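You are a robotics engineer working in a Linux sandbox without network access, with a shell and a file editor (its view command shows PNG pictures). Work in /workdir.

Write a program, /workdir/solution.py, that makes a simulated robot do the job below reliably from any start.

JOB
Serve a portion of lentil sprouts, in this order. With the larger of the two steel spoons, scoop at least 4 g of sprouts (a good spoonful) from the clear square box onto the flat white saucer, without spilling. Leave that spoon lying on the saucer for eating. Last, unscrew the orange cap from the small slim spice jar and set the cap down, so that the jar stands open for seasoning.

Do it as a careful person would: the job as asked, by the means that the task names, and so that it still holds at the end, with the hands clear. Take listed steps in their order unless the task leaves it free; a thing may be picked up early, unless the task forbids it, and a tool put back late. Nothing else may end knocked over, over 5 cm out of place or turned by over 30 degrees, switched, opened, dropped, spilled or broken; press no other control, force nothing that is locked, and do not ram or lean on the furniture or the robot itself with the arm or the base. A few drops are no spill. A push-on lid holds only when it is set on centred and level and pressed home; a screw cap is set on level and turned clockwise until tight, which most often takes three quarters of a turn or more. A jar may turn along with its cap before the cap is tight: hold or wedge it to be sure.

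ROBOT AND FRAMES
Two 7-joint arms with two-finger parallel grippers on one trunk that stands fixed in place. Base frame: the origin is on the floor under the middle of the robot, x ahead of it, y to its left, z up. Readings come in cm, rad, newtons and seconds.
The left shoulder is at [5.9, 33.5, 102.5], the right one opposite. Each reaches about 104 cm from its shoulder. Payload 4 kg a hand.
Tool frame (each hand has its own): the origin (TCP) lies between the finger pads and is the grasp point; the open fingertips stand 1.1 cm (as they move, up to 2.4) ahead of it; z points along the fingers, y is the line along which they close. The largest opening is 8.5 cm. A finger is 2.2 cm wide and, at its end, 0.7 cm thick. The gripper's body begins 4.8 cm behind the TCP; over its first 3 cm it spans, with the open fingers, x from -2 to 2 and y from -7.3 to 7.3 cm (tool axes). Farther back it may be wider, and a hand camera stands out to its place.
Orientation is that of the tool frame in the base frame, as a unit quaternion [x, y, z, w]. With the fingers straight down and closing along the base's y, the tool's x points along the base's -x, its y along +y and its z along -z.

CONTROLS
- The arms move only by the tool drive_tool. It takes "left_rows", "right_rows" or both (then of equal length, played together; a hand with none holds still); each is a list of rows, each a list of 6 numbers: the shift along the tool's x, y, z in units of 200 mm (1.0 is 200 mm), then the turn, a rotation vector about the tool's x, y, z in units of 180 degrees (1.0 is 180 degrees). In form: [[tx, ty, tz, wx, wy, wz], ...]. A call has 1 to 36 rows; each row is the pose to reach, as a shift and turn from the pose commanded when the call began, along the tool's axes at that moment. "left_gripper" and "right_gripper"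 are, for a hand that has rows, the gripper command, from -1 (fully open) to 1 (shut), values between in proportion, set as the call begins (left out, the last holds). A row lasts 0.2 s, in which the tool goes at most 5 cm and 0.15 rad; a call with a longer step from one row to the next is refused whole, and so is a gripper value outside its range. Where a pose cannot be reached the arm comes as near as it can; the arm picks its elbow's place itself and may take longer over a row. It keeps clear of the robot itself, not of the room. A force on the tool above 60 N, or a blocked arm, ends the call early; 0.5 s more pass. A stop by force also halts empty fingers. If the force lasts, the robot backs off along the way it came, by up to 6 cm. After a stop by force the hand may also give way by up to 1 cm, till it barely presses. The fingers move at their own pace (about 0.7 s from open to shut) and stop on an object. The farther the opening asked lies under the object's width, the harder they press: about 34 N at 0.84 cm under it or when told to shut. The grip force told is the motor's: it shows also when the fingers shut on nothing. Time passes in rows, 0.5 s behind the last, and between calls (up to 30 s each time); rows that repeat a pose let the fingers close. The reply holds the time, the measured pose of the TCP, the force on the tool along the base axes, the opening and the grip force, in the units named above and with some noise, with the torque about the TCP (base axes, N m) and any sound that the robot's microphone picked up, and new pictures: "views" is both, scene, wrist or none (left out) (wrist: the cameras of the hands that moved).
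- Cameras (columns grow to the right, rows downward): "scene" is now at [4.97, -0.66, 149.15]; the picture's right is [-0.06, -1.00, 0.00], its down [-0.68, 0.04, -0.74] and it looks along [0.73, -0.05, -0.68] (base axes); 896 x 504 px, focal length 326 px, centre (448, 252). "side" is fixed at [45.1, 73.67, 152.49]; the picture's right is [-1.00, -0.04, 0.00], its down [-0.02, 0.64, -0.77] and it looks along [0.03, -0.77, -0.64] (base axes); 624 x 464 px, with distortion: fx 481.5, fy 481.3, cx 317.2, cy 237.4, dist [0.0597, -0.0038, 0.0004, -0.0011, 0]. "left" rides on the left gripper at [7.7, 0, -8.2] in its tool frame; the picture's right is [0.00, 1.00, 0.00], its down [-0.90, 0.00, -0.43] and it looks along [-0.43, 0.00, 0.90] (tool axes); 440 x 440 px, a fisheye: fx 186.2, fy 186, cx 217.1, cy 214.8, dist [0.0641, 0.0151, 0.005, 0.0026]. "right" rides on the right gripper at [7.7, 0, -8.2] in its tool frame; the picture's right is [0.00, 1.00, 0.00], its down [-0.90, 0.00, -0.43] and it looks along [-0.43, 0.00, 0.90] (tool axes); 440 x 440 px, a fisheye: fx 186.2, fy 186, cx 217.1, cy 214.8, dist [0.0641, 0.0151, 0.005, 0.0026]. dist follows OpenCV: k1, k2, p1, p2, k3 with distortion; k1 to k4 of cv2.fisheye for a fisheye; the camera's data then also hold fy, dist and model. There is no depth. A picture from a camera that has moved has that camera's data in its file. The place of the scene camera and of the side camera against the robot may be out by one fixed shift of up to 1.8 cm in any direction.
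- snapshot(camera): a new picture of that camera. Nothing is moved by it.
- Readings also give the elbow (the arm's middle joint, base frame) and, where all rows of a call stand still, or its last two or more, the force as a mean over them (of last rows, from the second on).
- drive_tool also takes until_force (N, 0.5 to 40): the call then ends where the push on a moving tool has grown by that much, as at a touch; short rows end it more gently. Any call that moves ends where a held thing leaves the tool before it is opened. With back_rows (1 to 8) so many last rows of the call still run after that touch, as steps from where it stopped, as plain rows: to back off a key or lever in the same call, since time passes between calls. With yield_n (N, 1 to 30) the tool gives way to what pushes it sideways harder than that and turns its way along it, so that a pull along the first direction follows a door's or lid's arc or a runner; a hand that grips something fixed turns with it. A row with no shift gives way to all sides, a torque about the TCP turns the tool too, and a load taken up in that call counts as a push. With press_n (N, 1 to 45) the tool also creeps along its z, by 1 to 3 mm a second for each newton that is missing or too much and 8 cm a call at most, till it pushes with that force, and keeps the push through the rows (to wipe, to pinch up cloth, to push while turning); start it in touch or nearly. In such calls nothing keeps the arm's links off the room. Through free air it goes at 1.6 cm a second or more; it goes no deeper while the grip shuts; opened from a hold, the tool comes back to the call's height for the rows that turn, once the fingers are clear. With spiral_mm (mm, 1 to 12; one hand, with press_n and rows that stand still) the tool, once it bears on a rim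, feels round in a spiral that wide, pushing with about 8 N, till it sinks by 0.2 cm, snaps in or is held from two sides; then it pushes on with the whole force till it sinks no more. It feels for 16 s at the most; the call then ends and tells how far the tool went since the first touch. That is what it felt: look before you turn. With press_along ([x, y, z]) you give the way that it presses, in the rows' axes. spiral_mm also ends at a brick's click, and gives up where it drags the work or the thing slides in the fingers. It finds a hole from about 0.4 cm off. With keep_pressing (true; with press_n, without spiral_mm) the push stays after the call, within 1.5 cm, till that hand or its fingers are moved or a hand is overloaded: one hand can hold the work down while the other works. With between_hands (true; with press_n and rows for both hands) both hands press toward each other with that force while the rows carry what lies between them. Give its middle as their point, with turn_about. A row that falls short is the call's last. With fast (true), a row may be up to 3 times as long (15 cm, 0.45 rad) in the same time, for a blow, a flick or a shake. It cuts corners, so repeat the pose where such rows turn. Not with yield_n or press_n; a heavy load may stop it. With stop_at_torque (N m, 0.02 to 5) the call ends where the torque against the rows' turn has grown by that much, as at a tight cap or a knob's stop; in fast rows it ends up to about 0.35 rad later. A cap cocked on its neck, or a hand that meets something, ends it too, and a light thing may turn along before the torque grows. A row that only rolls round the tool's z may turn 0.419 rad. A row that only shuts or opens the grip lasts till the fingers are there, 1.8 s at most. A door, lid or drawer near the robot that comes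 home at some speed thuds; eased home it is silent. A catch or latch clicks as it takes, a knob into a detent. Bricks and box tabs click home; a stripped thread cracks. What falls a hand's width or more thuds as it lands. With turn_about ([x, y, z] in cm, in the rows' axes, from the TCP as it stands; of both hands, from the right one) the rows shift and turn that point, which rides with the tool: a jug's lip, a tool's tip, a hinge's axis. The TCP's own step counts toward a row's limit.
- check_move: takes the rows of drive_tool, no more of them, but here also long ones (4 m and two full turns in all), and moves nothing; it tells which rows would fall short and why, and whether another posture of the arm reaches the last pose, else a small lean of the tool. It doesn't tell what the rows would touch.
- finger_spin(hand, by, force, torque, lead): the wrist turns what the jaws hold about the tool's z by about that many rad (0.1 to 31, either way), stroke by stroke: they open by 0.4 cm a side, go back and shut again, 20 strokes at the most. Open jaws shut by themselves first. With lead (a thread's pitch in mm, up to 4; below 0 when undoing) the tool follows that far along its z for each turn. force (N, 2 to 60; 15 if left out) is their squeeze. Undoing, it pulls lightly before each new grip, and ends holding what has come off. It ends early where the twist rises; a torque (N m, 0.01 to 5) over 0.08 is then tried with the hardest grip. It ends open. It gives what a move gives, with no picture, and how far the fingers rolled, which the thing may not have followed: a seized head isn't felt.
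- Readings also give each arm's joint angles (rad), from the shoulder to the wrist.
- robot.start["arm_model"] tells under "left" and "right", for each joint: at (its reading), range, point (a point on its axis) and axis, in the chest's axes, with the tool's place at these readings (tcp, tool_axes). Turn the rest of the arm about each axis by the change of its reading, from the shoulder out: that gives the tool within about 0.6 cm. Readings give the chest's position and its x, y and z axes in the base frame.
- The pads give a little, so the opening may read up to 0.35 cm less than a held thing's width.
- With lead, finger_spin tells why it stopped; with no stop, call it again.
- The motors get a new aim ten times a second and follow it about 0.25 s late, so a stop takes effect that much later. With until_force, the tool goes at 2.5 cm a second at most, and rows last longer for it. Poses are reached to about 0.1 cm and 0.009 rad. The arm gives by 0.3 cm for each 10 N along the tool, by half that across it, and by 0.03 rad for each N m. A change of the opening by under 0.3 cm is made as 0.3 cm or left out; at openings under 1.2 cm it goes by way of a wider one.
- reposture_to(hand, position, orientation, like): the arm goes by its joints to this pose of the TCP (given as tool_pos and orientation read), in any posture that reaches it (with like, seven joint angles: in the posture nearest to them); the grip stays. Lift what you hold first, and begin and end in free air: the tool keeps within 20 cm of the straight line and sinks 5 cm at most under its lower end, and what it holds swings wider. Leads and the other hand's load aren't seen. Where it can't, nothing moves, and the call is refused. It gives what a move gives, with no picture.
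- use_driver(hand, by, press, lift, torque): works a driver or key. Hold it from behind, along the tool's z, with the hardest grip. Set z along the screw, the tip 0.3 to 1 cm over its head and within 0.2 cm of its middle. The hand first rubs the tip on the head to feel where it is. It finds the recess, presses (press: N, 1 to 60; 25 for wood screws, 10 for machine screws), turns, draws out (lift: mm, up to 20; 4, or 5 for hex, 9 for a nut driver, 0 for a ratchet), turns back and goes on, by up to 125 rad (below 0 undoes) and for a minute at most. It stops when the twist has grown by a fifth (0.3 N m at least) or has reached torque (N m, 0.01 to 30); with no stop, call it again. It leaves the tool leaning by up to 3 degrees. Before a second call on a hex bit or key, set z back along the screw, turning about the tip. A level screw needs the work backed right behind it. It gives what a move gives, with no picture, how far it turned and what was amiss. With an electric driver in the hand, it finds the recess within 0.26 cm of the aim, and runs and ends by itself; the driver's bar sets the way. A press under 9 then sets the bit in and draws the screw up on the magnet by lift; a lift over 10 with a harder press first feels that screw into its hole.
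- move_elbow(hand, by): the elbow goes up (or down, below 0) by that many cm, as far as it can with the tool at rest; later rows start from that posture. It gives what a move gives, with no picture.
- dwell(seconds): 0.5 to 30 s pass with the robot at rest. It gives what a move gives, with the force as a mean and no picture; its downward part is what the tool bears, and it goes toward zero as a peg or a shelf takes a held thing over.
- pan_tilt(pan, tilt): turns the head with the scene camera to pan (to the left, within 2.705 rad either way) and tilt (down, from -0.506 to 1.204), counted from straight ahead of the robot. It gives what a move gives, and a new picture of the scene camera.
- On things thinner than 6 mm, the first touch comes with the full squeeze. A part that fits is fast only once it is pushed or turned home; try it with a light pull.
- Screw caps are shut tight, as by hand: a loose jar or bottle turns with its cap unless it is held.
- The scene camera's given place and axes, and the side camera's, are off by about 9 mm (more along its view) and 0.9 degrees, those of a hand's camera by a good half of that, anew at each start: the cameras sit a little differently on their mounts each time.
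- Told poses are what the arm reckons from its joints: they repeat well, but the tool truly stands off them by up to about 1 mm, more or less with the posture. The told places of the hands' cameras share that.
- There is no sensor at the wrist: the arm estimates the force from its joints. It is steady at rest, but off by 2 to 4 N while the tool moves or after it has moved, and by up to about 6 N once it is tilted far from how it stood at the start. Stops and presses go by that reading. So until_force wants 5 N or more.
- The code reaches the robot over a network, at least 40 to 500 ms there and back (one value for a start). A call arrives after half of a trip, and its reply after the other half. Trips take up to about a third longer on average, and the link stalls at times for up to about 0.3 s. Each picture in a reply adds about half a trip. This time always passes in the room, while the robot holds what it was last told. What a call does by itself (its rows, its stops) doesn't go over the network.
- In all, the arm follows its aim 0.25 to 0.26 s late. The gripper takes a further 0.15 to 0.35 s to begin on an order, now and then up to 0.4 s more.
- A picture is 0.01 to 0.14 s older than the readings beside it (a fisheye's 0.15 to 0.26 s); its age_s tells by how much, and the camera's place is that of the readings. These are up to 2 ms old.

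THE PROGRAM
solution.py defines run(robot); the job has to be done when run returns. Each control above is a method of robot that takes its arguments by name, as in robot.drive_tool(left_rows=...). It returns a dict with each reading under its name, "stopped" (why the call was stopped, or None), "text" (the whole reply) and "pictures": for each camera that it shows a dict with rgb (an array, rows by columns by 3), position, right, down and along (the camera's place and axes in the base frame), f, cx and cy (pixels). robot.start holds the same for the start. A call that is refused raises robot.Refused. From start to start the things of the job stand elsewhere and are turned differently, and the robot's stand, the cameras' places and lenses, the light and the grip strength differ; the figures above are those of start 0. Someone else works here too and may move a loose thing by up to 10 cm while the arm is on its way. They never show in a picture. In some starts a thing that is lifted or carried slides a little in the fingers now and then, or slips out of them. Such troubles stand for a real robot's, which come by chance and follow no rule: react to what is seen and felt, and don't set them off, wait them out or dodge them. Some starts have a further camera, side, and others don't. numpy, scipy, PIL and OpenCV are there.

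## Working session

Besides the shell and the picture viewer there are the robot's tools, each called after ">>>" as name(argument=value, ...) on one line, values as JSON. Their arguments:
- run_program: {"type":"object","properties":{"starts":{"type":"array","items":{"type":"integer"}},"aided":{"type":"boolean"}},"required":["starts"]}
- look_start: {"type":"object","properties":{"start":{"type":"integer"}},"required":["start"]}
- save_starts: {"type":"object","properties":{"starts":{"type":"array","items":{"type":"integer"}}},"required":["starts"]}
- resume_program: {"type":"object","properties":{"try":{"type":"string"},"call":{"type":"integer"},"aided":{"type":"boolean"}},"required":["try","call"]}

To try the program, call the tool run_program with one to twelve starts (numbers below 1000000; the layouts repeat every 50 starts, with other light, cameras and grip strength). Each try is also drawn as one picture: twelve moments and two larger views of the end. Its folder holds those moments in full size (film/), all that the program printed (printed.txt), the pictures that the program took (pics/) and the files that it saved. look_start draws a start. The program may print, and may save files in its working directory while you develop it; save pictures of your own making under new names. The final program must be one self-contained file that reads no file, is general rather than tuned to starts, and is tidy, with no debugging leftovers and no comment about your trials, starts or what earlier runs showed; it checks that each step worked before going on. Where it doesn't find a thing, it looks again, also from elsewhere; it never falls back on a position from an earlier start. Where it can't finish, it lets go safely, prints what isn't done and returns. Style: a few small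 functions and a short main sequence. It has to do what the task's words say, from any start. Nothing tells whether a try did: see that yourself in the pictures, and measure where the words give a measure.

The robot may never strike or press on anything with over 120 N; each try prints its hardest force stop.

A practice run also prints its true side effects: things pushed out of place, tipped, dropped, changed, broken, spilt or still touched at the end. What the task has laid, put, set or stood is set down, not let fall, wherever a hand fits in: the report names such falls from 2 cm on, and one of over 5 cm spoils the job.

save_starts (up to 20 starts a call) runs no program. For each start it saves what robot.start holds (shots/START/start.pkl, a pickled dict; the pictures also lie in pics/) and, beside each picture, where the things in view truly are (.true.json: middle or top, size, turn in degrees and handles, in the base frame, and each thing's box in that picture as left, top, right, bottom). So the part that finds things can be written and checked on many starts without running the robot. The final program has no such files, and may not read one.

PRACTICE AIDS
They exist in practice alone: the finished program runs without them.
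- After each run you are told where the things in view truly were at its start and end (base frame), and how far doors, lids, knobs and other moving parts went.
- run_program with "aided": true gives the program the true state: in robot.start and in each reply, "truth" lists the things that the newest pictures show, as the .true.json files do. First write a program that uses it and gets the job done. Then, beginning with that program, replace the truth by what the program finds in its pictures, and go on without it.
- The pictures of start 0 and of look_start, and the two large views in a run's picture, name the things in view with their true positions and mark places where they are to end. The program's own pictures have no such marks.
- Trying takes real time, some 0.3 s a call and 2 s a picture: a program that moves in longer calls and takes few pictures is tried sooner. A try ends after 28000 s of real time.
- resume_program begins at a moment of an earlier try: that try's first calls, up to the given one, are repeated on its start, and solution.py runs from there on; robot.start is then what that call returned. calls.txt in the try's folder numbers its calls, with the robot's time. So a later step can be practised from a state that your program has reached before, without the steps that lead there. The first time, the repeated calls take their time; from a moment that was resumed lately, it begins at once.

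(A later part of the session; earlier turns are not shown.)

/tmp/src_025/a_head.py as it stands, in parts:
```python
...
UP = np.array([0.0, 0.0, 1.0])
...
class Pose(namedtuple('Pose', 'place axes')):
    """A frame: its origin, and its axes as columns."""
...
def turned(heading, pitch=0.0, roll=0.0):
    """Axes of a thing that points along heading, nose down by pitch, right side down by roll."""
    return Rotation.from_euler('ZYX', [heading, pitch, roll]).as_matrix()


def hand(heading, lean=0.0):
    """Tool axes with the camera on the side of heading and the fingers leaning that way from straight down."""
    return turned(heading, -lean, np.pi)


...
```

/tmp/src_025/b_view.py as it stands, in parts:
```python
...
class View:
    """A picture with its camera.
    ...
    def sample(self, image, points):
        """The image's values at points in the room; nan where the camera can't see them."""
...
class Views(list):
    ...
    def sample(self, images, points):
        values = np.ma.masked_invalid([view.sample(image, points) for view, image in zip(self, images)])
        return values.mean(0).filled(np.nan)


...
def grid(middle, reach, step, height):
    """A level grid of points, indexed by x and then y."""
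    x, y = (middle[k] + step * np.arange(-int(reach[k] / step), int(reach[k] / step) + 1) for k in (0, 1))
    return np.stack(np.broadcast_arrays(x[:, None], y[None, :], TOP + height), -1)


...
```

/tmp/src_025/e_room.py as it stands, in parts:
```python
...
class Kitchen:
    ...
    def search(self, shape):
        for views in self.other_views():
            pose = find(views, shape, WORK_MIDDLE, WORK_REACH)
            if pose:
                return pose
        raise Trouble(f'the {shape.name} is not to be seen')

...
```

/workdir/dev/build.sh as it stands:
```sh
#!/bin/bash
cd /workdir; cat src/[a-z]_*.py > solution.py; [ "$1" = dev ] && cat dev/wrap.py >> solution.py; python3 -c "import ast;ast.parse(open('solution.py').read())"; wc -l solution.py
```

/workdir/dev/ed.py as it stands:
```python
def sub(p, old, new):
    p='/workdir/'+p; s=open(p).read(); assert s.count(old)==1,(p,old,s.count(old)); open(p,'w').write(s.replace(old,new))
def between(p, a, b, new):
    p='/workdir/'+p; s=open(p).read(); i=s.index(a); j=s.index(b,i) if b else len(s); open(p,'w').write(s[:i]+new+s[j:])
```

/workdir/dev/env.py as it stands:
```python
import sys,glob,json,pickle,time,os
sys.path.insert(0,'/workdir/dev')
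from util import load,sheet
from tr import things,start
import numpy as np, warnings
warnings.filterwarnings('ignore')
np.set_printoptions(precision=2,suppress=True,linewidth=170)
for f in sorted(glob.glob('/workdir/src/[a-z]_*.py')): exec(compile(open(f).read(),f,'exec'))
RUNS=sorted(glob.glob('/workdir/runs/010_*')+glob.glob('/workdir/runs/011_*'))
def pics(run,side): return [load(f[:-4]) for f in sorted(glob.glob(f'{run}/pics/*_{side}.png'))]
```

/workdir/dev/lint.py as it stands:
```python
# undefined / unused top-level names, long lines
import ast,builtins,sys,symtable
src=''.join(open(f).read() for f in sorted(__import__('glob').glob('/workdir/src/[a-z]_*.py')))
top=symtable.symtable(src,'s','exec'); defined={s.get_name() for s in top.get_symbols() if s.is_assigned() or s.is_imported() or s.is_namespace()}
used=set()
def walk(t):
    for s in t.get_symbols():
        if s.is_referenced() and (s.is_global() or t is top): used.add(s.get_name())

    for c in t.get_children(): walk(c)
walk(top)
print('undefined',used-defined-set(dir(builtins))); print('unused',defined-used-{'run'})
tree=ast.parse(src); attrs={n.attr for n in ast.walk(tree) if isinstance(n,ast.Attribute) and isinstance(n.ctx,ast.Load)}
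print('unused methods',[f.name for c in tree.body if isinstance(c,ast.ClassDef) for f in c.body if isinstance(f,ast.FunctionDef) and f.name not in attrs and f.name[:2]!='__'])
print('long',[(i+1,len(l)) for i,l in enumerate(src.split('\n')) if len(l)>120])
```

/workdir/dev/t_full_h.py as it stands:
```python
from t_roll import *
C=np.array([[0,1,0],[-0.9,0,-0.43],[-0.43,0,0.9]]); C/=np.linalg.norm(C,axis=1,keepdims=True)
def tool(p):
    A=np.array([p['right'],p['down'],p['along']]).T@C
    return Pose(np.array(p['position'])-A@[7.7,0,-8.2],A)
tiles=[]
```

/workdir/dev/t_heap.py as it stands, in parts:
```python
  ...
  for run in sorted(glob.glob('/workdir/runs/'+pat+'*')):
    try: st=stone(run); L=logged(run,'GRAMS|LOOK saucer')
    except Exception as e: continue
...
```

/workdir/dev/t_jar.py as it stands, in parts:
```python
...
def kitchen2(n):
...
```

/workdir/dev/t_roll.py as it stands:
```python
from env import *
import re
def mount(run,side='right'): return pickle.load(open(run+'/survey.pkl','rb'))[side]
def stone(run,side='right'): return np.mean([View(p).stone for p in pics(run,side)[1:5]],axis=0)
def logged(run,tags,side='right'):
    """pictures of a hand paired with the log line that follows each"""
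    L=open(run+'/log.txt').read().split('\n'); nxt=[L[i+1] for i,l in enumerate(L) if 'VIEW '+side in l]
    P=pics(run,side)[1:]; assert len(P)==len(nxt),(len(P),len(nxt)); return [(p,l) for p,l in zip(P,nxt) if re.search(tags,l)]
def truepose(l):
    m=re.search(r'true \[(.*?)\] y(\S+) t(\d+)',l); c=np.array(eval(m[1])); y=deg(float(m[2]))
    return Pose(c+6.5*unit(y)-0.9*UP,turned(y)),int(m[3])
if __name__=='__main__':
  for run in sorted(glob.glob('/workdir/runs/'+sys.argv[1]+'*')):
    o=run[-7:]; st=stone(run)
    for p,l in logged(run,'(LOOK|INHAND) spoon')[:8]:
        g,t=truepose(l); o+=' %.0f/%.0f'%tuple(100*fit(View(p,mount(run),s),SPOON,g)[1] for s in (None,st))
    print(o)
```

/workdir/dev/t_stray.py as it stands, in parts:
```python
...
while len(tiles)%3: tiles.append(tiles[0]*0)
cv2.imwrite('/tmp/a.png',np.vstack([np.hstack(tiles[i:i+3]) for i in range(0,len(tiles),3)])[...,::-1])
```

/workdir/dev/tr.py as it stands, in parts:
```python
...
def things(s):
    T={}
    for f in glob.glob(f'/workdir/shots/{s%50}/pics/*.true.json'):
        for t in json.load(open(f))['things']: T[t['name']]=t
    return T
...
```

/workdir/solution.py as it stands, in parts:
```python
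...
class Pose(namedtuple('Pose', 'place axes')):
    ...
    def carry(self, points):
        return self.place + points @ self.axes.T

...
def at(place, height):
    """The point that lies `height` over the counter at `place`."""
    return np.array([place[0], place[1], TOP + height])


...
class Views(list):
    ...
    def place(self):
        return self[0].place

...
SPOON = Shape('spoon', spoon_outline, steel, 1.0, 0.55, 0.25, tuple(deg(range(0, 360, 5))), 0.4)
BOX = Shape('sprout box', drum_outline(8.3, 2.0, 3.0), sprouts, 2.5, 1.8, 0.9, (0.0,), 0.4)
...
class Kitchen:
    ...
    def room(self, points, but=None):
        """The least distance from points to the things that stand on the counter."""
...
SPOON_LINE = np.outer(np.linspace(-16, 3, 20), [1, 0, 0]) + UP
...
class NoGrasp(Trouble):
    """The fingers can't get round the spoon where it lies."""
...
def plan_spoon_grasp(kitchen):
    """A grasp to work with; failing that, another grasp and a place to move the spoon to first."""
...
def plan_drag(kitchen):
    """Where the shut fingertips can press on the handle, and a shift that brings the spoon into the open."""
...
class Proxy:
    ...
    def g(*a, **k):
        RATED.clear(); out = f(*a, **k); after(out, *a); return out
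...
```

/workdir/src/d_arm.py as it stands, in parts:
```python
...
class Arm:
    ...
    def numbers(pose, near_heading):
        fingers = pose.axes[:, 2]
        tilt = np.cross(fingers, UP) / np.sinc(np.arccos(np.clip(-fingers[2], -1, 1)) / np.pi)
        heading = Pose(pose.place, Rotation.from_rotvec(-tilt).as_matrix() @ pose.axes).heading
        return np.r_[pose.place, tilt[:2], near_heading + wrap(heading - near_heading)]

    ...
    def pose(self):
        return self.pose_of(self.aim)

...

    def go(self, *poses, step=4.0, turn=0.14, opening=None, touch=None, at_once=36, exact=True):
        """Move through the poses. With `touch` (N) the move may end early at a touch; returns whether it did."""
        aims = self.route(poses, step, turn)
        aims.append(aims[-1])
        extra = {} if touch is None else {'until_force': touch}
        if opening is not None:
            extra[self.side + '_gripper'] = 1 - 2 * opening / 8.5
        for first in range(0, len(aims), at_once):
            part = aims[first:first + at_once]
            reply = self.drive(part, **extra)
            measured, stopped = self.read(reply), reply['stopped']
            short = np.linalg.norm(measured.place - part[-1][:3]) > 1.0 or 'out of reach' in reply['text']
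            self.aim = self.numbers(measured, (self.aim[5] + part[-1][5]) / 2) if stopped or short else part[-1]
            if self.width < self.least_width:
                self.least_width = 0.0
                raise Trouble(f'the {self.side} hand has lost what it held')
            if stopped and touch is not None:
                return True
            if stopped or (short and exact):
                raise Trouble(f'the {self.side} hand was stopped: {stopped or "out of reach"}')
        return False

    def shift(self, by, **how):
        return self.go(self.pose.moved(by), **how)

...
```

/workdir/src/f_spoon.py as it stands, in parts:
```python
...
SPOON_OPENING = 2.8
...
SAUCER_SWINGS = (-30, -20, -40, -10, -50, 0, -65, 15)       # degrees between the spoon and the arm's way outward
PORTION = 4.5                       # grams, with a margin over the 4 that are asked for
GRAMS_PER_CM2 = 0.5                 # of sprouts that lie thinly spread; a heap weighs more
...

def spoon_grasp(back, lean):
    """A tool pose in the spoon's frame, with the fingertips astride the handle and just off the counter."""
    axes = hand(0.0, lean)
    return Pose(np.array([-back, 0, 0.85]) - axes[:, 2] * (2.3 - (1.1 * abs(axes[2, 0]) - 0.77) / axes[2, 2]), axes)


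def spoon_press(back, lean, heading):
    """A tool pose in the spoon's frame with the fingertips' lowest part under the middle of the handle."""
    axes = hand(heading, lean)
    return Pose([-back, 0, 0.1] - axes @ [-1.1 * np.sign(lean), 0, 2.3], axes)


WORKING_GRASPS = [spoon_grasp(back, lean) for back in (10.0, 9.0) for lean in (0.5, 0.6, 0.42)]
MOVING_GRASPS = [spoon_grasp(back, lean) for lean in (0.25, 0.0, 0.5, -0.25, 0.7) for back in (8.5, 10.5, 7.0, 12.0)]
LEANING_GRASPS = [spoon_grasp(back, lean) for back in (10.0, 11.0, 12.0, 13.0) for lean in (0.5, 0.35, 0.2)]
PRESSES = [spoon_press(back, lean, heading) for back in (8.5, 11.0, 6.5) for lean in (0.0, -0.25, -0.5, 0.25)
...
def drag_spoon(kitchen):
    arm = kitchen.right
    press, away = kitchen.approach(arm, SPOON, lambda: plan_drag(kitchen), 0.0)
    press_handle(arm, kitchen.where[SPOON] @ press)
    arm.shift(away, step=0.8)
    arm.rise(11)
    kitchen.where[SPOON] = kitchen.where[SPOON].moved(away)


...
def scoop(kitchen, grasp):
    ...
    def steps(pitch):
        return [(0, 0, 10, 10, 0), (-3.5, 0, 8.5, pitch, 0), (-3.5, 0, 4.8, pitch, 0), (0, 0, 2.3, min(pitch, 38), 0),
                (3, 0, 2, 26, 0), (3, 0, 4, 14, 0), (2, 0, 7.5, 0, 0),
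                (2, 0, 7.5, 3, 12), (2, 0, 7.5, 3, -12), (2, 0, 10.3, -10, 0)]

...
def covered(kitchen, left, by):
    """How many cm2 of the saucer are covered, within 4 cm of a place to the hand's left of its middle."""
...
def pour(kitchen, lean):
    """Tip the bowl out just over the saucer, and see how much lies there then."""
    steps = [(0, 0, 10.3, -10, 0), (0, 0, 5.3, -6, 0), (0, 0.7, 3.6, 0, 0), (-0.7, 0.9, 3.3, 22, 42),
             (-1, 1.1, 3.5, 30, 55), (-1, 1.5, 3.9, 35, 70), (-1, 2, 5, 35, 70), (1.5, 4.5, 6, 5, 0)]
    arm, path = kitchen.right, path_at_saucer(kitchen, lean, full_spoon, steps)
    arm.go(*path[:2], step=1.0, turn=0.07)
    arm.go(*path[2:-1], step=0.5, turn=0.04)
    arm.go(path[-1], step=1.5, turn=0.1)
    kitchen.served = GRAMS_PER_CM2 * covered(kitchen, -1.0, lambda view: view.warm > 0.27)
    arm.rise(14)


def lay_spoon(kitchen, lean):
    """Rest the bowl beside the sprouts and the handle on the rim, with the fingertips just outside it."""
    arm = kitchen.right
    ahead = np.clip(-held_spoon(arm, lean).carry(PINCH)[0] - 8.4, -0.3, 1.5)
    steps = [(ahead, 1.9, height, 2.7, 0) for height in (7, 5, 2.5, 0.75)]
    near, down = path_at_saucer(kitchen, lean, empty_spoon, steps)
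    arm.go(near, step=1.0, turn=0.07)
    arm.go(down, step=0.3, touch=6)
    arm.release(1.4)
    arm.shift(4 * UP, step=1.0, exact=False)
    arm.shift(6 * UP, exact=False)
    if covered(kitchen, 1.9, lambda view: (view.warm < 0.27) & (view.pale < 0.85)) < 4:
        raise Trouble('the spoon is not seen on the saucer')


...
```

```bash
cd /workdir/dev && cat > t_heap2.py <<'E'
from t_roll import *
from t_full_h import tool
# heap after every pour, and the saucer after the lay, from above (up = heading)
tiles=[]
for pat in sys.argv[1:]:
  for run in sorted(glob.glob('/workdir/runs/'+pat+'*')):
    try: st=stone(run); L=logged(run,'GRAMS|LOOK saucer')
    except Exception as e: continue
    o=run[-12:]
    for i,(p,l) in enumerate(L):
        if 'LOOK' in l: c=np.array(eval(re.search(r'true \[(.*?)\]',l)[1])); continue
        v=View(p,mount(run),st); h=tool(p).heading
        G=grid((0,0),(9,9),.1,.9)[::-1,::-1]; P=(G@turned(h).T)+[c[0],c[1],0]
        im=np.nan_to_num(v.sample(v.rgb,P)).astype(np.uint8).copy(); w=(v.sample(v.warm,P)>.27)&(np.linalg.norm((P-c)[...,:2],axis=2)<7)
        if 'sprouts' in l:
            q=G[w][:,:2]; o+=' | A%.1f m%s x%s y%s'%(w.sum()*.01,q.mean(0).round(1),np.percentile(q[:,0],[1,99]).round(1),np.percentile(q[:,1],[1,99]).round(1))
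        cv2.putText(im,'%s %s %.1f'%(run[-3:],l.split()[3][:3],w.sum()*.01),(3,175),0,.45,(255,0,0),1)
        tiles.append(im)
    print(o)
while len(tiles)%8: tiles.append(tiles[0]*0)
cv2.imwrite('/tmp/a.png',np.vstack([np.hstack(tiles[i:i+8]) for i in range(0,len(tiles),8)])[...,::-1])
E
python3 t_heap2.py 028_
```

```text
028_start103 | A12.8 m[ 0.6 -1.1] x[-2.1  5.2] y[-3.9  3.3]
028_start110
028_start113 | A13.2 m[ 0.5 -1.3] x[-2.9  3.6] y[-3.9  6.3]
028_start115 | A12.7 m[ 0.8 -0.9] x[-2.7  5.5] y[-3.5  3.5]
028_start117 | A13.9 m[ 0.8 -1.1] x[-1.9  4. ] y[-4.   6.4]
028_start123 | A15.3 m[ 1.  -1.2] x[-3.   3.7] y[-3.5  3. ]
028_start125 | A15.7 m[ 1.5 -0.5] x[-2.2  6.4] y[-4.5  6.1]
028_start128 | A6.5 m[ 0.8 -1.2] x[-1.3  2.9] y[-2.9  0.1] | A26.4 m[ 0.1 -1.1] x[-3.3  3.6] y[-4.   2.7]
028_start130 | A6.6 m[ 0.7 -1. ] x[-2.7  4.9] y[-4.   3.3] | A12.9 m[ 0.3 -0.8] x[-2.7  5.8] y[-3.9  6.5]
028_start134 | A6.9 m[ 0.1 -1.5] x[-2.5  2.1] y[-2.9  0.1] | A15.5 m[-0.2 -1.2] x[-2.5  2.3] y[-3.3  1.2]
028_start137 | A10.5 m[0.7 0. ] x[-2.5  5.4] y[-2.5  6.6]
028_start138 | A9.7 m[ 0.5 -0.9] x[-3.   2.7] y[-3.3  5.9]
```

View /tmp/a.png

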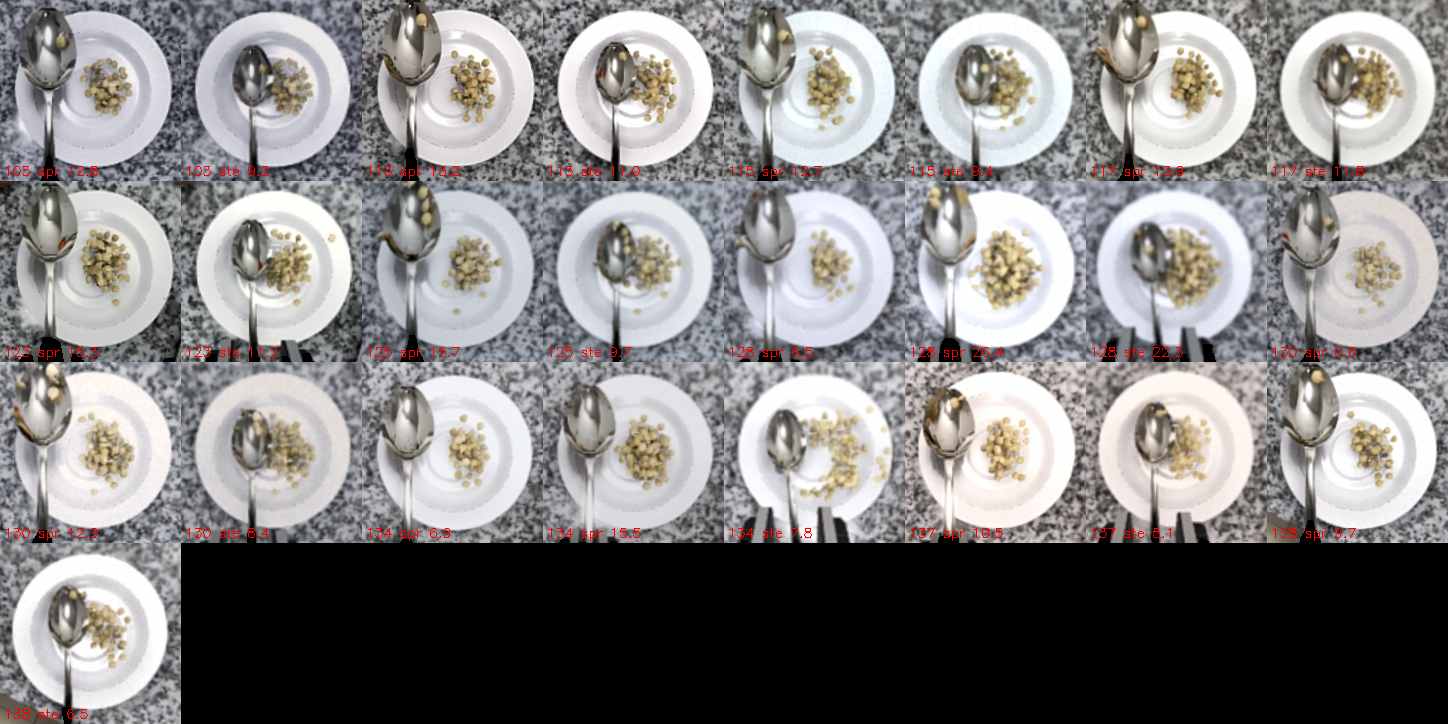

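```bash
cd /workdir && for r in runs/02[2-8]_*; do [ -f $r/log.txt ] || continue; awk -v r=${r#runs/} '/LOOK sprout box/{match($0,/held \[[^]]*\] t[0-9]+/); h=substr($0,RSTART,RLENGTH); match($0,/ y-?[0-9.]+ /); y=substr($0,RSTART,RLENGTH)} /PLAN sprout box/{p=$6" lean "$8} /GRAMS sprouts/{print r, "hd",p,y,h,"area",$6; exit}' $r/log.txt; done; cat dev/ed.py
```

```text
026_start100 hd 36 lean -13  y-90.0  held [ 3.13 -0.01  3.79] t42 area 7.5
026_start102 hd 33 lean -18  y-32.0  held [ 3.51 -0.04  3.53] t42 area 10.2
027_start150 hd 37 lean -13  y-90.0  held [ 2.88 -0.07  3.72] t42 area 3.2
028_start103 hd 29 lean -13  y-90.0  held [ 3.1  -0.15  3.73] t42 area 11.4
028_start113 hd 47 lean -18  y174.0  held [3.51 0.08 3.54] t42 area 11.8
028_start115 hd 41 lean -13  y-86.0  held [3.11 0.   3.73] t42 area 11.6
028_start117 hd 45 lean -13  y-90.0  held [ 3.18 -0.04  3.75] t42 area 13.1
028_start123 hd 39 lean -13  y-90.0  held [ 3.36 -0.11  3.88] t42 area 14.3
028_start125 hd 32 lean -13  y175.0  held [ 3.21 -0.04  3.84] t42 area 12.2
028_start128 hd 41 lean -13  y-90.0  held [3.22 0.07 3.74] t43 area 6.6
028_start130 hd 41 lean -13  y91.0  held [ 3.09 -0.06  3.63] t42 area 6.1
028_start134 hd 42 lean -13  y-1.0  held [3.23 0.01 3.84] t42 area 6.9
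028_start137 hd 41 lean -13  y-178.0  held [ 3.08 -0.04  3.67] t42 area 9.2
028_start138 hd 35 lean -13  y161.0  held [3.16 0.06 3.65] t42 area 9.4
def sub(p, old, new):
    p='/workdir/'+p; s=open(p).read(); assert s.count(old)==1,(p,old,s.count(old)); open(p,'w').write(s.replace(old,new))
def between(p, a, b, new):
    p='/workdir/'+p; s=open(p).read(); i=s.index(a); j=s.index(b,i) if b else len(s); open(p,'w').write(s[:i]+new+s[j:])
```

```bash
cd /workdir/dev && cp -r ../src /tmp/src_028 && python3 - <<'E'
from ed import *
f='src/f_spoon.py'
between(f,'def spoon_grasp(back, lean):','def spoon_press','''def spoon_grasp(back, lean, roll=0.0):
    """A tool pose in the spoon's frame, with the fingertips astride the handle and just off the counter."""
    axes = turned(0.0, roll=roll) @ hand(0.0, lean)
    corner = 1.1 * abs(axes[2, 0]) + (SPOON_OPENING / 2 + 0.7) * abs(axes[2, 1])
    return Pose(np.array([-back, 0, 0.85]) - axes[:, 2] * (2.3 - (corner - 0.77) / axes[2, 2]), axes)


''')
sub(f,'''MOVING_GRASPS = [spoon_grasp(back, lean) for lean in (0.25, 0.0, 0.5, -0.25, 0.7) for back in (8.5, 10.5, 7.0, 12.0)]
''','''MOVING_GRASPS = [spoon_grasp(back, lean, roll) for roll in (0.0, 0.2, -0.2, 0.3, -0.3)
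                 for lean in (0.25, 0.0, 0.5, -0.25, 0.7) for back in (8.5, 10.5, 7.0, 12.0)]
''')
sub(f,"    arm.shift(away, step=0.8)\n","    arm.shift(away, step=0.5, press=8, exact=False)\n")
sub(f,"""(-3.5, 0, 4.8, pitch, 0), (0, 0, 2.3, min(pitch, 38), 0),
                (3, 0, 2, 26, 0),""","""(-3.5, 0, 4.8, pitch, 0), (0, 0, 2, min(pitch, 38), 0),
                (3, 0, 1.5, 26, 0),""")
sub(f,"""(0, 0, 5.3, -6, 0), (0, 0.7, 3.6, 0, 0), (-0.7, 0.9, 3.3, 22, 42),
             (-1, 1.1, 3.5, 30, 55), (-1, 1.5, 3.9, 35, 70), (-1, 2, 5, 35, 70),""","""(0, 0, 5.3, -6, 0), (0, -0.2, 3.6, 0, 0), (-0.8, 0, 3.2, 22, 42),
             (-1.2, 0.2, 3.4, 30, 55), (-1.2, 0.6, 3.8, 35, 70), (-1.2, 1.1, 5, 35, 70),""")
sub(f,"covered(kitchen, -1.0,","covered(kitchen, HEAP_LEFT,")
sub(f,"covered(kitchen, 1.9,","covered(kitchen, BOWL_LEFT,")
sub(f,"- 8.4, -0.3, 1.5)\n    steps = [(ahead, 1.9, height, 2.7, 0) for height in (7, 5, 2.5, 0.75)]","- 8.4, -0.3, 1.8)\n    steps = [(ahead, BOWL_LEFT, height, 2.7, 0) for height in (7, 5, 2.5, 0.65)]")
sub(f,"PORTION = 4.5 ","HEAP_LEFT, BOWL_LEFT = -2.0, 2.6    # of the saucer's middle; a bowl laid on sprouts would flick them out\nPORTION = 4.5 ")
f='src/d_arm.py'
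sub(f,'''    def go(self, *poses, step=4.0, turn=0.14, opening=None, touch=None, at_once=36, exact=True):
        """Move through the poses. With `touch` (N) the move may end early at a touch; returns whether it did."""
''','''    def go(self, *poses, step=4.0, turn=0.14, opening=None, touch=None, press=None, at_once=36, exact=True):
        """Move through the poses, pressing down with `press` (N) if given.

        With `touch` (N) the move may end early at a touch; returns whether it did.
        """
''')
sub(f,'''        if opening is not None:
            extra[self.side''','''        if press is not None:
            extra.update(press_n=press, press_along=(-UP @ self.pose.axes).tolist())
        if opening is not None:
            extra[self.side''')
sub(f,"if stopped or short else part[-1]","if stopped or short or press else part[-1]")
E
python3 lint.py; cat t_mock.py | head -50
```

```text
undefined set()
unused {'spoon_press'}
unused methods []
long [(498, 121)]
from t_jar import *
import env
class Mock(Fake):
    def __init__(s,n):
        s.start=start(n); s.st={k:v for k,v in s.start.items()}; s.t=0; s.calls=0
        s.P={a:Pose(np.array(s.st[a+'_tool_pos']),Rotation.from_quat(s.st[a+'_orientation']).as_matrix()) for a in('left','right')}; s.n=0
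    def dwell(s,**k): return s.st
    def snapshot(s,camera): return s.start
    def drive_tool(s,**k):
        a='left' if 'left_rows' in k else 'right'; rows=np.array(k[a+'_rows']); assert len(rows)<=36
        ps=[s.P[a]]+[s.P[a]@Pose(r[:3]*20,Rotation.from_rotvec(r[3:]*np.pi).as_matrix()) for r in rows]
        for p,q in zip(ps,ps[1:]):
            d=p.inverse()@q; w=Rotation.from_matrix(d.axes).as_rotvec()
            assert np.linalg.norm(d.place)<=5 and (np.linalg.norm(w)<=0.15 or (np.linalg.norm(w[:2])<1e-3 and abs(w[2])<=0.419)),(d.place,w)
        s.P[a]=ps[-1]; s.t+=0.2*len(rows)+0.6; s.calls+=1
        s.st[a+'_tool_pos']=ps[-1].place; s.st[a+'_orientation']=Rotation.from_matrix(ps[-1].axes).as_quat()
        g=k.get(a+'_gripper')
        if g is not None: s.st[a+'_grip_width']=(1-g)*4.25 if g<1 else (1.0 if ps[-1].place[2]<93.5 else 4.1)
        s.st['stopped']=None; s.st['text']=''; return s.st
for n in map(int,sys.argv[1:]):
    k0=kitchen2(n); r=Mock(n); k=Kitchen(r)
    env.find=lambda views,shape,m,re: k0.where[shape]
    env.fit=lambda v,sh,g,f=None:(g,0.9)
    env.bowl_is_full=lambda *a:True
    env.covered=lambda *a:11; env.seen_spoon=lambda a,l,t:held_spoon(a,l)
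    env.calibrate=lambda p,m:(np.zeros(6),0)
    env.bare_counter=lambda v:k0.bare; env.patches=lambda *a:around([(75,-42,0)],9)
    Arm.confirm=lambda *a:0; t1=r.t; serve(k); t2=r.t; open_jar(k); print(n,round(t1),round(t2),round(r.t),r.calls,k.left.aim,k.right.aim)
```

```bash
cd /workdir/dev && ./build.sh && sed -n 498p ../solution.py && cat > t_cover.py <<'E'
from t_jar import *
# how often is there no grasp for a spoon lying anywhere right of the box?
rng=np.random.default_rng(0); C={}
sp=[]
for n in range(40):
    T=things(n); sp.append((*T['spoon']['centre'][:2],T['spoon']['yaw'],*T['sprout box']['centre'][:2]))
sp=np.array(sp); print(sp.min(0),sp.max(0))
for i in range(int(sys.argv[1])):
    n=rng.integers(40); k=kitchen2(n); b=k.where[BOX].place
    while True:
        c=at((rng.uniform(b[0]-10,80),rng.uniform(-45,-8)),0); p=Pose(c,turned(rng.uniform(-np.pi,np.pi)))@Pose(np.array([6.5,0,0]),np.eye(3))
        line=p.carry(SPOON_LINE)
        if k.room(line)>1.2 and line[:,0].min()>b[0]-12: break
    k.where[SPOON]=p
    try:
        _,(g,pl)=plan_spoon_grasp(k); r='work' if pl is None else 'move roll %.1f'%abs(np.arcsin(g.axes[2,1]))
    except NoGrasp:
        try: _,(pr,aw)=plan_drag(k); r='drag lean %.2f'%np.arccos(-pr.axes[2,2])
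        except Trouble: r='none'
        print(r,n,c[:2],round(np.degrees(p.heading)),'room %.1f'%k.room(line),flush=True)
    C[r]=C.get(r,0)+1
print(C)
E
timeout 550 python3 t_cover.py 250
```

```text
1189 solution.py
            self.aim = self.numbers(measured, (self.aim[5] + part[-1][5]) / 2) if stopped or short or press else part[-1]
[  36.8  -41.4 -178.    43.1   -9. ] [ 76.8  -8.1 177.   59.1  10.8]
drag lean 0.50 19 [ 74.58 -12.11] -153 room 8.2
drag lean 0.50 27 [75.67 -9.47] -168 room 3.5
{'move roll 0.0': 53, 'work': 161, 'move roll 0.2': 25, 'move roll 0.3': 9, 'drag lean 0.50': 2}
```

```bash
cd /workdir && cd dev && python3 - <<'E'
from ed import *
sub('src/d_arm.py',"""            self.aim = self.numbers(measured, (self.aim[5] + part[-1][5]) / 2) if stopped or short or press else part[-1]
""","""            astray = stopped or short or press
            self.aim = self.numbers(measured, (self.aim[5] + part[-1][5]) / 2) if astray else part[-1]
""")
E
cd ..; grep -h -B4 REPOSTURE runs/028_start134/log.txt runs/028_start117/log.txt | cut -c1-140; grep -c REPOSTURE runs/028_*/log.txt | tr '\n' ' '; echo; grep -h REPOSTURE runs/028_*/log.txt | cut -c1-100 | head -20; grep -B14 -A3 "cap is not seen" runs/028_start123/log.txt | cut -c1-150; grep -i repost runs/028_start134/calls.txt | cut -c1-400
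```

```text
137 238.9   VIEW left
137 238.9 CONFIRM cap
138 240.5   go l 5 [ 46.23  40.15 106.04] w 5.6 F [-0. -0.  0.] Tz -0.11 q [-0.13  1.37 -1.77] el 143  
139 245.8   go l 23 [ 30.11  50.01 114.01] w 5.6 F [ 1. -0. -0.] Tz -0.09 q [0.03 1.58 1.48] el 145  
140 252.3 REPOSTURE left [-2.14  0.2  -1.75  1.57  0.19  1.61  1.29] None
--
108 193.6   VIEW left
108 193.6 CONFIRM cap
109 195.3   go l 5 [ 60.1   33.48 106.06] w 5.56 F [-1. -3. -2.] Tz -0.13 q [-0.25  1.56 -1.92] el 137  
110 200.5   go l 23 [ 29.96  50.08 113.94] w 5.56 F [ 2. -2.  0.] Tz 0.06 q [0.01 1.58 1.5 ] el 145  
111 206.5 REPOSTURE left [-2.15  0.2  -1.76  1.58  0.19  1.6   1.29] None
runs/028_start103/log.txt:0 runs/028_start110/log.txt:7 runs/028_start113/log.txt:0 runs/028_start115/log.txt:1 runs/028_start117/log.txt:1 runs/028_start123/log.txt:1 runs/028_start125/log.txt:0 runs/028_start128/log.txt:0 runs/028_start130/log.txt:0 runs/028_start134/log.txt:1 runs/028_start137/log.txt:0 runs/028_start138/log.txt:1 
180 439.5 REPOSTURE left [-0.22 -0.06  0.37  1.61  0.03  1.59  1.49] None
428 1047.0 REPOSTURE left [-0.18 -0.07  0.4   1.62  0.03  1.58  1.48] None
579 1430.1 REPOSTURE right [-0.08 -0.07  0.49  1.62  0.04  1.58  1.48] None
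678 1659.6 REPOSTURE left [-2.44  0.07 -1.87  1.58  0.07  1.58  1.48] None
743 1839.2 REPOSTURE left [-2.52  0.06 -1.93  1.58  0.06  1.58  1.49] None
750 1856.2 REPOSTURE left [-0.14 -0.07  0.45  1.62  0.03  1.58  1.49] None
930 2287.7 REPOSTURE left [-0.18 -0.07  0.41  1.62  0.03  1.58  1.49] None
131 295.4 REPOSTURE left [-2.15  0.2  -1.75  1.58  0.19  1.6   1.29] None
111 206.5 REPOSTURE left [-2.15  0.2  -1.76  1.58  0.19  1.6   1.29] None
187 407.8 REPOSTURE left [-2.17  0.19 -1.77  1.58  0.19  1.6   1.3 ] None
140 252.3 REPOSTURE left [-2.14  0.2  -1.75  1.57  0.19  1.61  1.29] None
114 218.1 REPOSTURE left [-2.89  0.04 -2.25  1.58  0.03  1.59  1.54] None
 98 209.0   go r 4 [60.76 33.8  94.43] w 5.98 F [-1. -3.  1.] Tz 0.53 q [ 1.16  0.88 -1.83] el 116  
 99 209.0   VIEW right
 99 209.0 LOOK spice jar off 0.0 true [61.0, 34.0, 99.4] y127.0 t0 err [ 0.3 -0.1  0. ] r0.83 n1 
100 212.0   go r 3 [60.74 33.79 94.49] w 4.28 F [-0. -3.  1.] Tz 0.45 q [ 1.16  0.88 -1.82] el 116  
100 212.0 PLAN cap [51.3 45.9 92.3] 120 work [69.3 27.9] 67 h 4
101 214.4   go r 3 [60.82 33.78 98.44] w 4.28 F [-0. -5. -3.] Tz 0.84 q [ 1.14  0.9  -1.75] el 118  
102 220.5   go r 25 [69.19 27.09 98.39] w 4.25 F [ 1. -3.  0.] Tz 0.44 q [ 0.92 -0.97 -1.24] el 122  
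103 221.8   go r 2 [69.19 27.13 98.27] w 4.25 F [-0. -3.  6.] Tz 0.43 q [ 0.9  -0.97 -1.23] el 122  
104 223.4   go r 12 [69.18 27.11 98.27] w 4.25 F [ 1. -2. -0.] Tz 0.41 q [ 0.91 -0.97 -1.21] el 122 stopped in row 4 (right hand): the force on the to
105 225.1   go r 15 [69.19 27.1  98.27] w 4.25 F [ 1. -2.  1.] Tz 0.57 q [ 0.92 -0.96 -1.22] el 122 stopped in row 4 (right hand): the force on the to
106 226.7   go r 15 [69.16 27.06 98.28] w 4.25 F [-1. -1.  1.] Tz 0.07 q [ 0.93 -0.96 -1.22] el 122 stopped in row 4 (right hand): the force on the to
107 228.4   go r 15 [69.14 27.07 98.28] w 4.25 F [-0. -1.  0.] Tz 0.09 q [ 0.93 -0.96 -1.21] el 122 stopped in row 4 (right hand): the force on the to
108 228.4   VIEW right
108 228.4 INHAND spice jar true [69.3, 27.8, 99.5] y-178.0 t1 err [-0.23 -1.19  2.5 ] r0.03 shift [-0.35 -1.17 -1.38]
108 228.4 TROUBLE the cap is not seen in front of the hand that holds the jar
110 231.9   go l 3 [ 29.96  49.95 114.03] w 8.53 F [-1. -1.  0.] Tz 0.0 q [-0.07  1.59  1.64] el 144  
111 233.2   go l 2 [ 29.96  49.95 114.03] w 8.53 F [-1. -1.  0.] Tz 0.0 q [-0.07  1.59  1.64] el 144  
113 240.5   go r 25 [60.49 33.87 98.3 ] w 4.25 F [-1. -4.  2.] Tz 0.6 q [ 1.15  0.9  -1.76] el 118  
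152 252.3 s reposture_to
```

```bash
cd /workdir && for r in runs/02[5-7]_* runs/028_start110; do echo == $r; grep -E "go [lr] [0-9]+ \[ *(29\.|30\.)[0-9 ]* -?(49\.|50\.)" $r/log.txt | sed -E 's/.*go ([lr]).* q (\[.*\]) el ([0-9]+).*/\1 \2 \3/' | awk '{gsub(/[][]/," "); printf "%s %.1f %.1f %.1f %s\n",$1,$2,$3,$4,$5}' | sed 's/-0.0/0.0/g' | sort | uniq -c | awk '$3>0.3||$3<-0.3||$4<1.3||$5<1.1||$5>1.9||$6<140' ; grep TROUBLE $r/log.txt | cut -c1-90 | head -4; done
```

```text
== runs/025_start50
      3 l 0.5 1.7 0.8 139
      1 l 0.5 1.7 0.8 140
 39  77.8 TROUBLE the spoon cannot be worked at the sprout box
== runs/025_start52
      2 l 0.6 1.9 0.6 135
      2 l 0.7 1.9 0.6 134
      2 r 0.4 1.7 0.9 141
      1 r 0.4 1.7 1.0 142
      1 r 0.6 1.9 0.6 135
 49 131.5 TROUBLE test flip
121 307.3 TROUBLE the spoon is not to be seen
193 483.4 TROUBLE the hand finds no way to take the spoon
193 483.4 TROUBLE the hand finds no way to the spoon
== runs/025_start56
      3 l 0.6 1.8 0.7 137
 62 143.7 TROUBLE test flip
137 279.9 TROUBLE the spoon was upside down, and has to be taken up again
171 331.8 TROUBLE the hand finds no way to take the spoon
171 331.8 TROUBLE the hand finds no way to the spoon
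== runs/025_start68
      1 l 0.6 1.9 0.7 136
 46 109.9 TROUBLE the right hand has lost what it held
== runs/026_start100
      1 l 0.6 1.8 0.7 137
 38  81.0 TROUBLE there is no place to turn the spoon over at
== runs/026_start102
 51 134.7 TROUBLE test flip
139 316.0 TROUBLE the spoon was upside down, and has to be taken up again
== runs/026_start106
 74 163.1 TROUBLE test flip
 78 172.8 TROUBLE the left hand was stopped: out of reach
== runs/026_start118
 51 136.8 TROUBLE test flip
 55 146.4 TROUBLE the left hand was stopped: out of reach
== runs/027_start150
 51 130.1 TROUBLE test flip
141 338.7 TROUBLE the spoon was upside down, and has to be taken up again
== runs/027_start156
 63 146.8 TROUBLE the left hand was stopped: out of reach
 65 149.1 TROUBLE the left hand was stopped: out of reach
== runs/027_start168
 47 133.6 TROUBLE the left hand was stopped: out of reach
 49 136.2 TROUBLE the left hand was stopped: out of reach
== runs/028_start110
      1 l 0.6 1.9 0.6 135
      1 l 0.6 1.9 0.6 136
 27  49.2 TROUBLE the hand finds no way to take the spoon
 37  92.5 TROUBLE the hand finds no way to take the spoon
 47 120.2 TROUBLE the hand finds no way to take the spoon
 57 148.4 TROUBLE the hand finds no way to take the spoon
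```

```bash
cd /workdir && cat > dev/force_drag.py <<'E'

_psg = plan_spoon_grasp; _FORCED = []
def plan_spoon_grasp(k):
    if not _FORCED and k.where[SPOON].place[0] > 68: _FORCED.append(1); raise NoGrasp('test drag')
    return _psg(k)
E
cd dev && python3 t_mock.py 10 33 | cut -c1-60; python3 - <<'E'
from env import *
for n in (10,34,28,30,33,25,3,13,1,5,9,11): print(n,things(n)['spoon']['centre'][:2],things(n)['spoon']['yaw'],end='; ')
E
./build.sh dev && cat force_drag.py >> ../solution.py
```

```text
10 0 131 203 99 [ 30.   50.  114.   -0.    0.   -0.9] [ 77.1
33 0 129 202 98 [ 30.   50.  114.   -0.    0.   -0.9] [ 65. 
10 [76.8, -22.8] -102.0; 34 [57.4, -17.0] -92.0; 28 [65.0, -16.0] 18.0; 30 [48.5, -15.8] -143.0; 33 [39.4, -34.8] -174.0; 25 [50.9, -32.8] 175.0; 3 [45.8, -41.4] 162.0; 13 [50.2, -8.1] -171.0; 1 [43.3, -37.5] 51.0; 5 [53.2, -22.0] -95.0; 9 [42.2, -37.8] 69.0; 11 [52.6, -20.7] 39.0; 1272 solution.py
```

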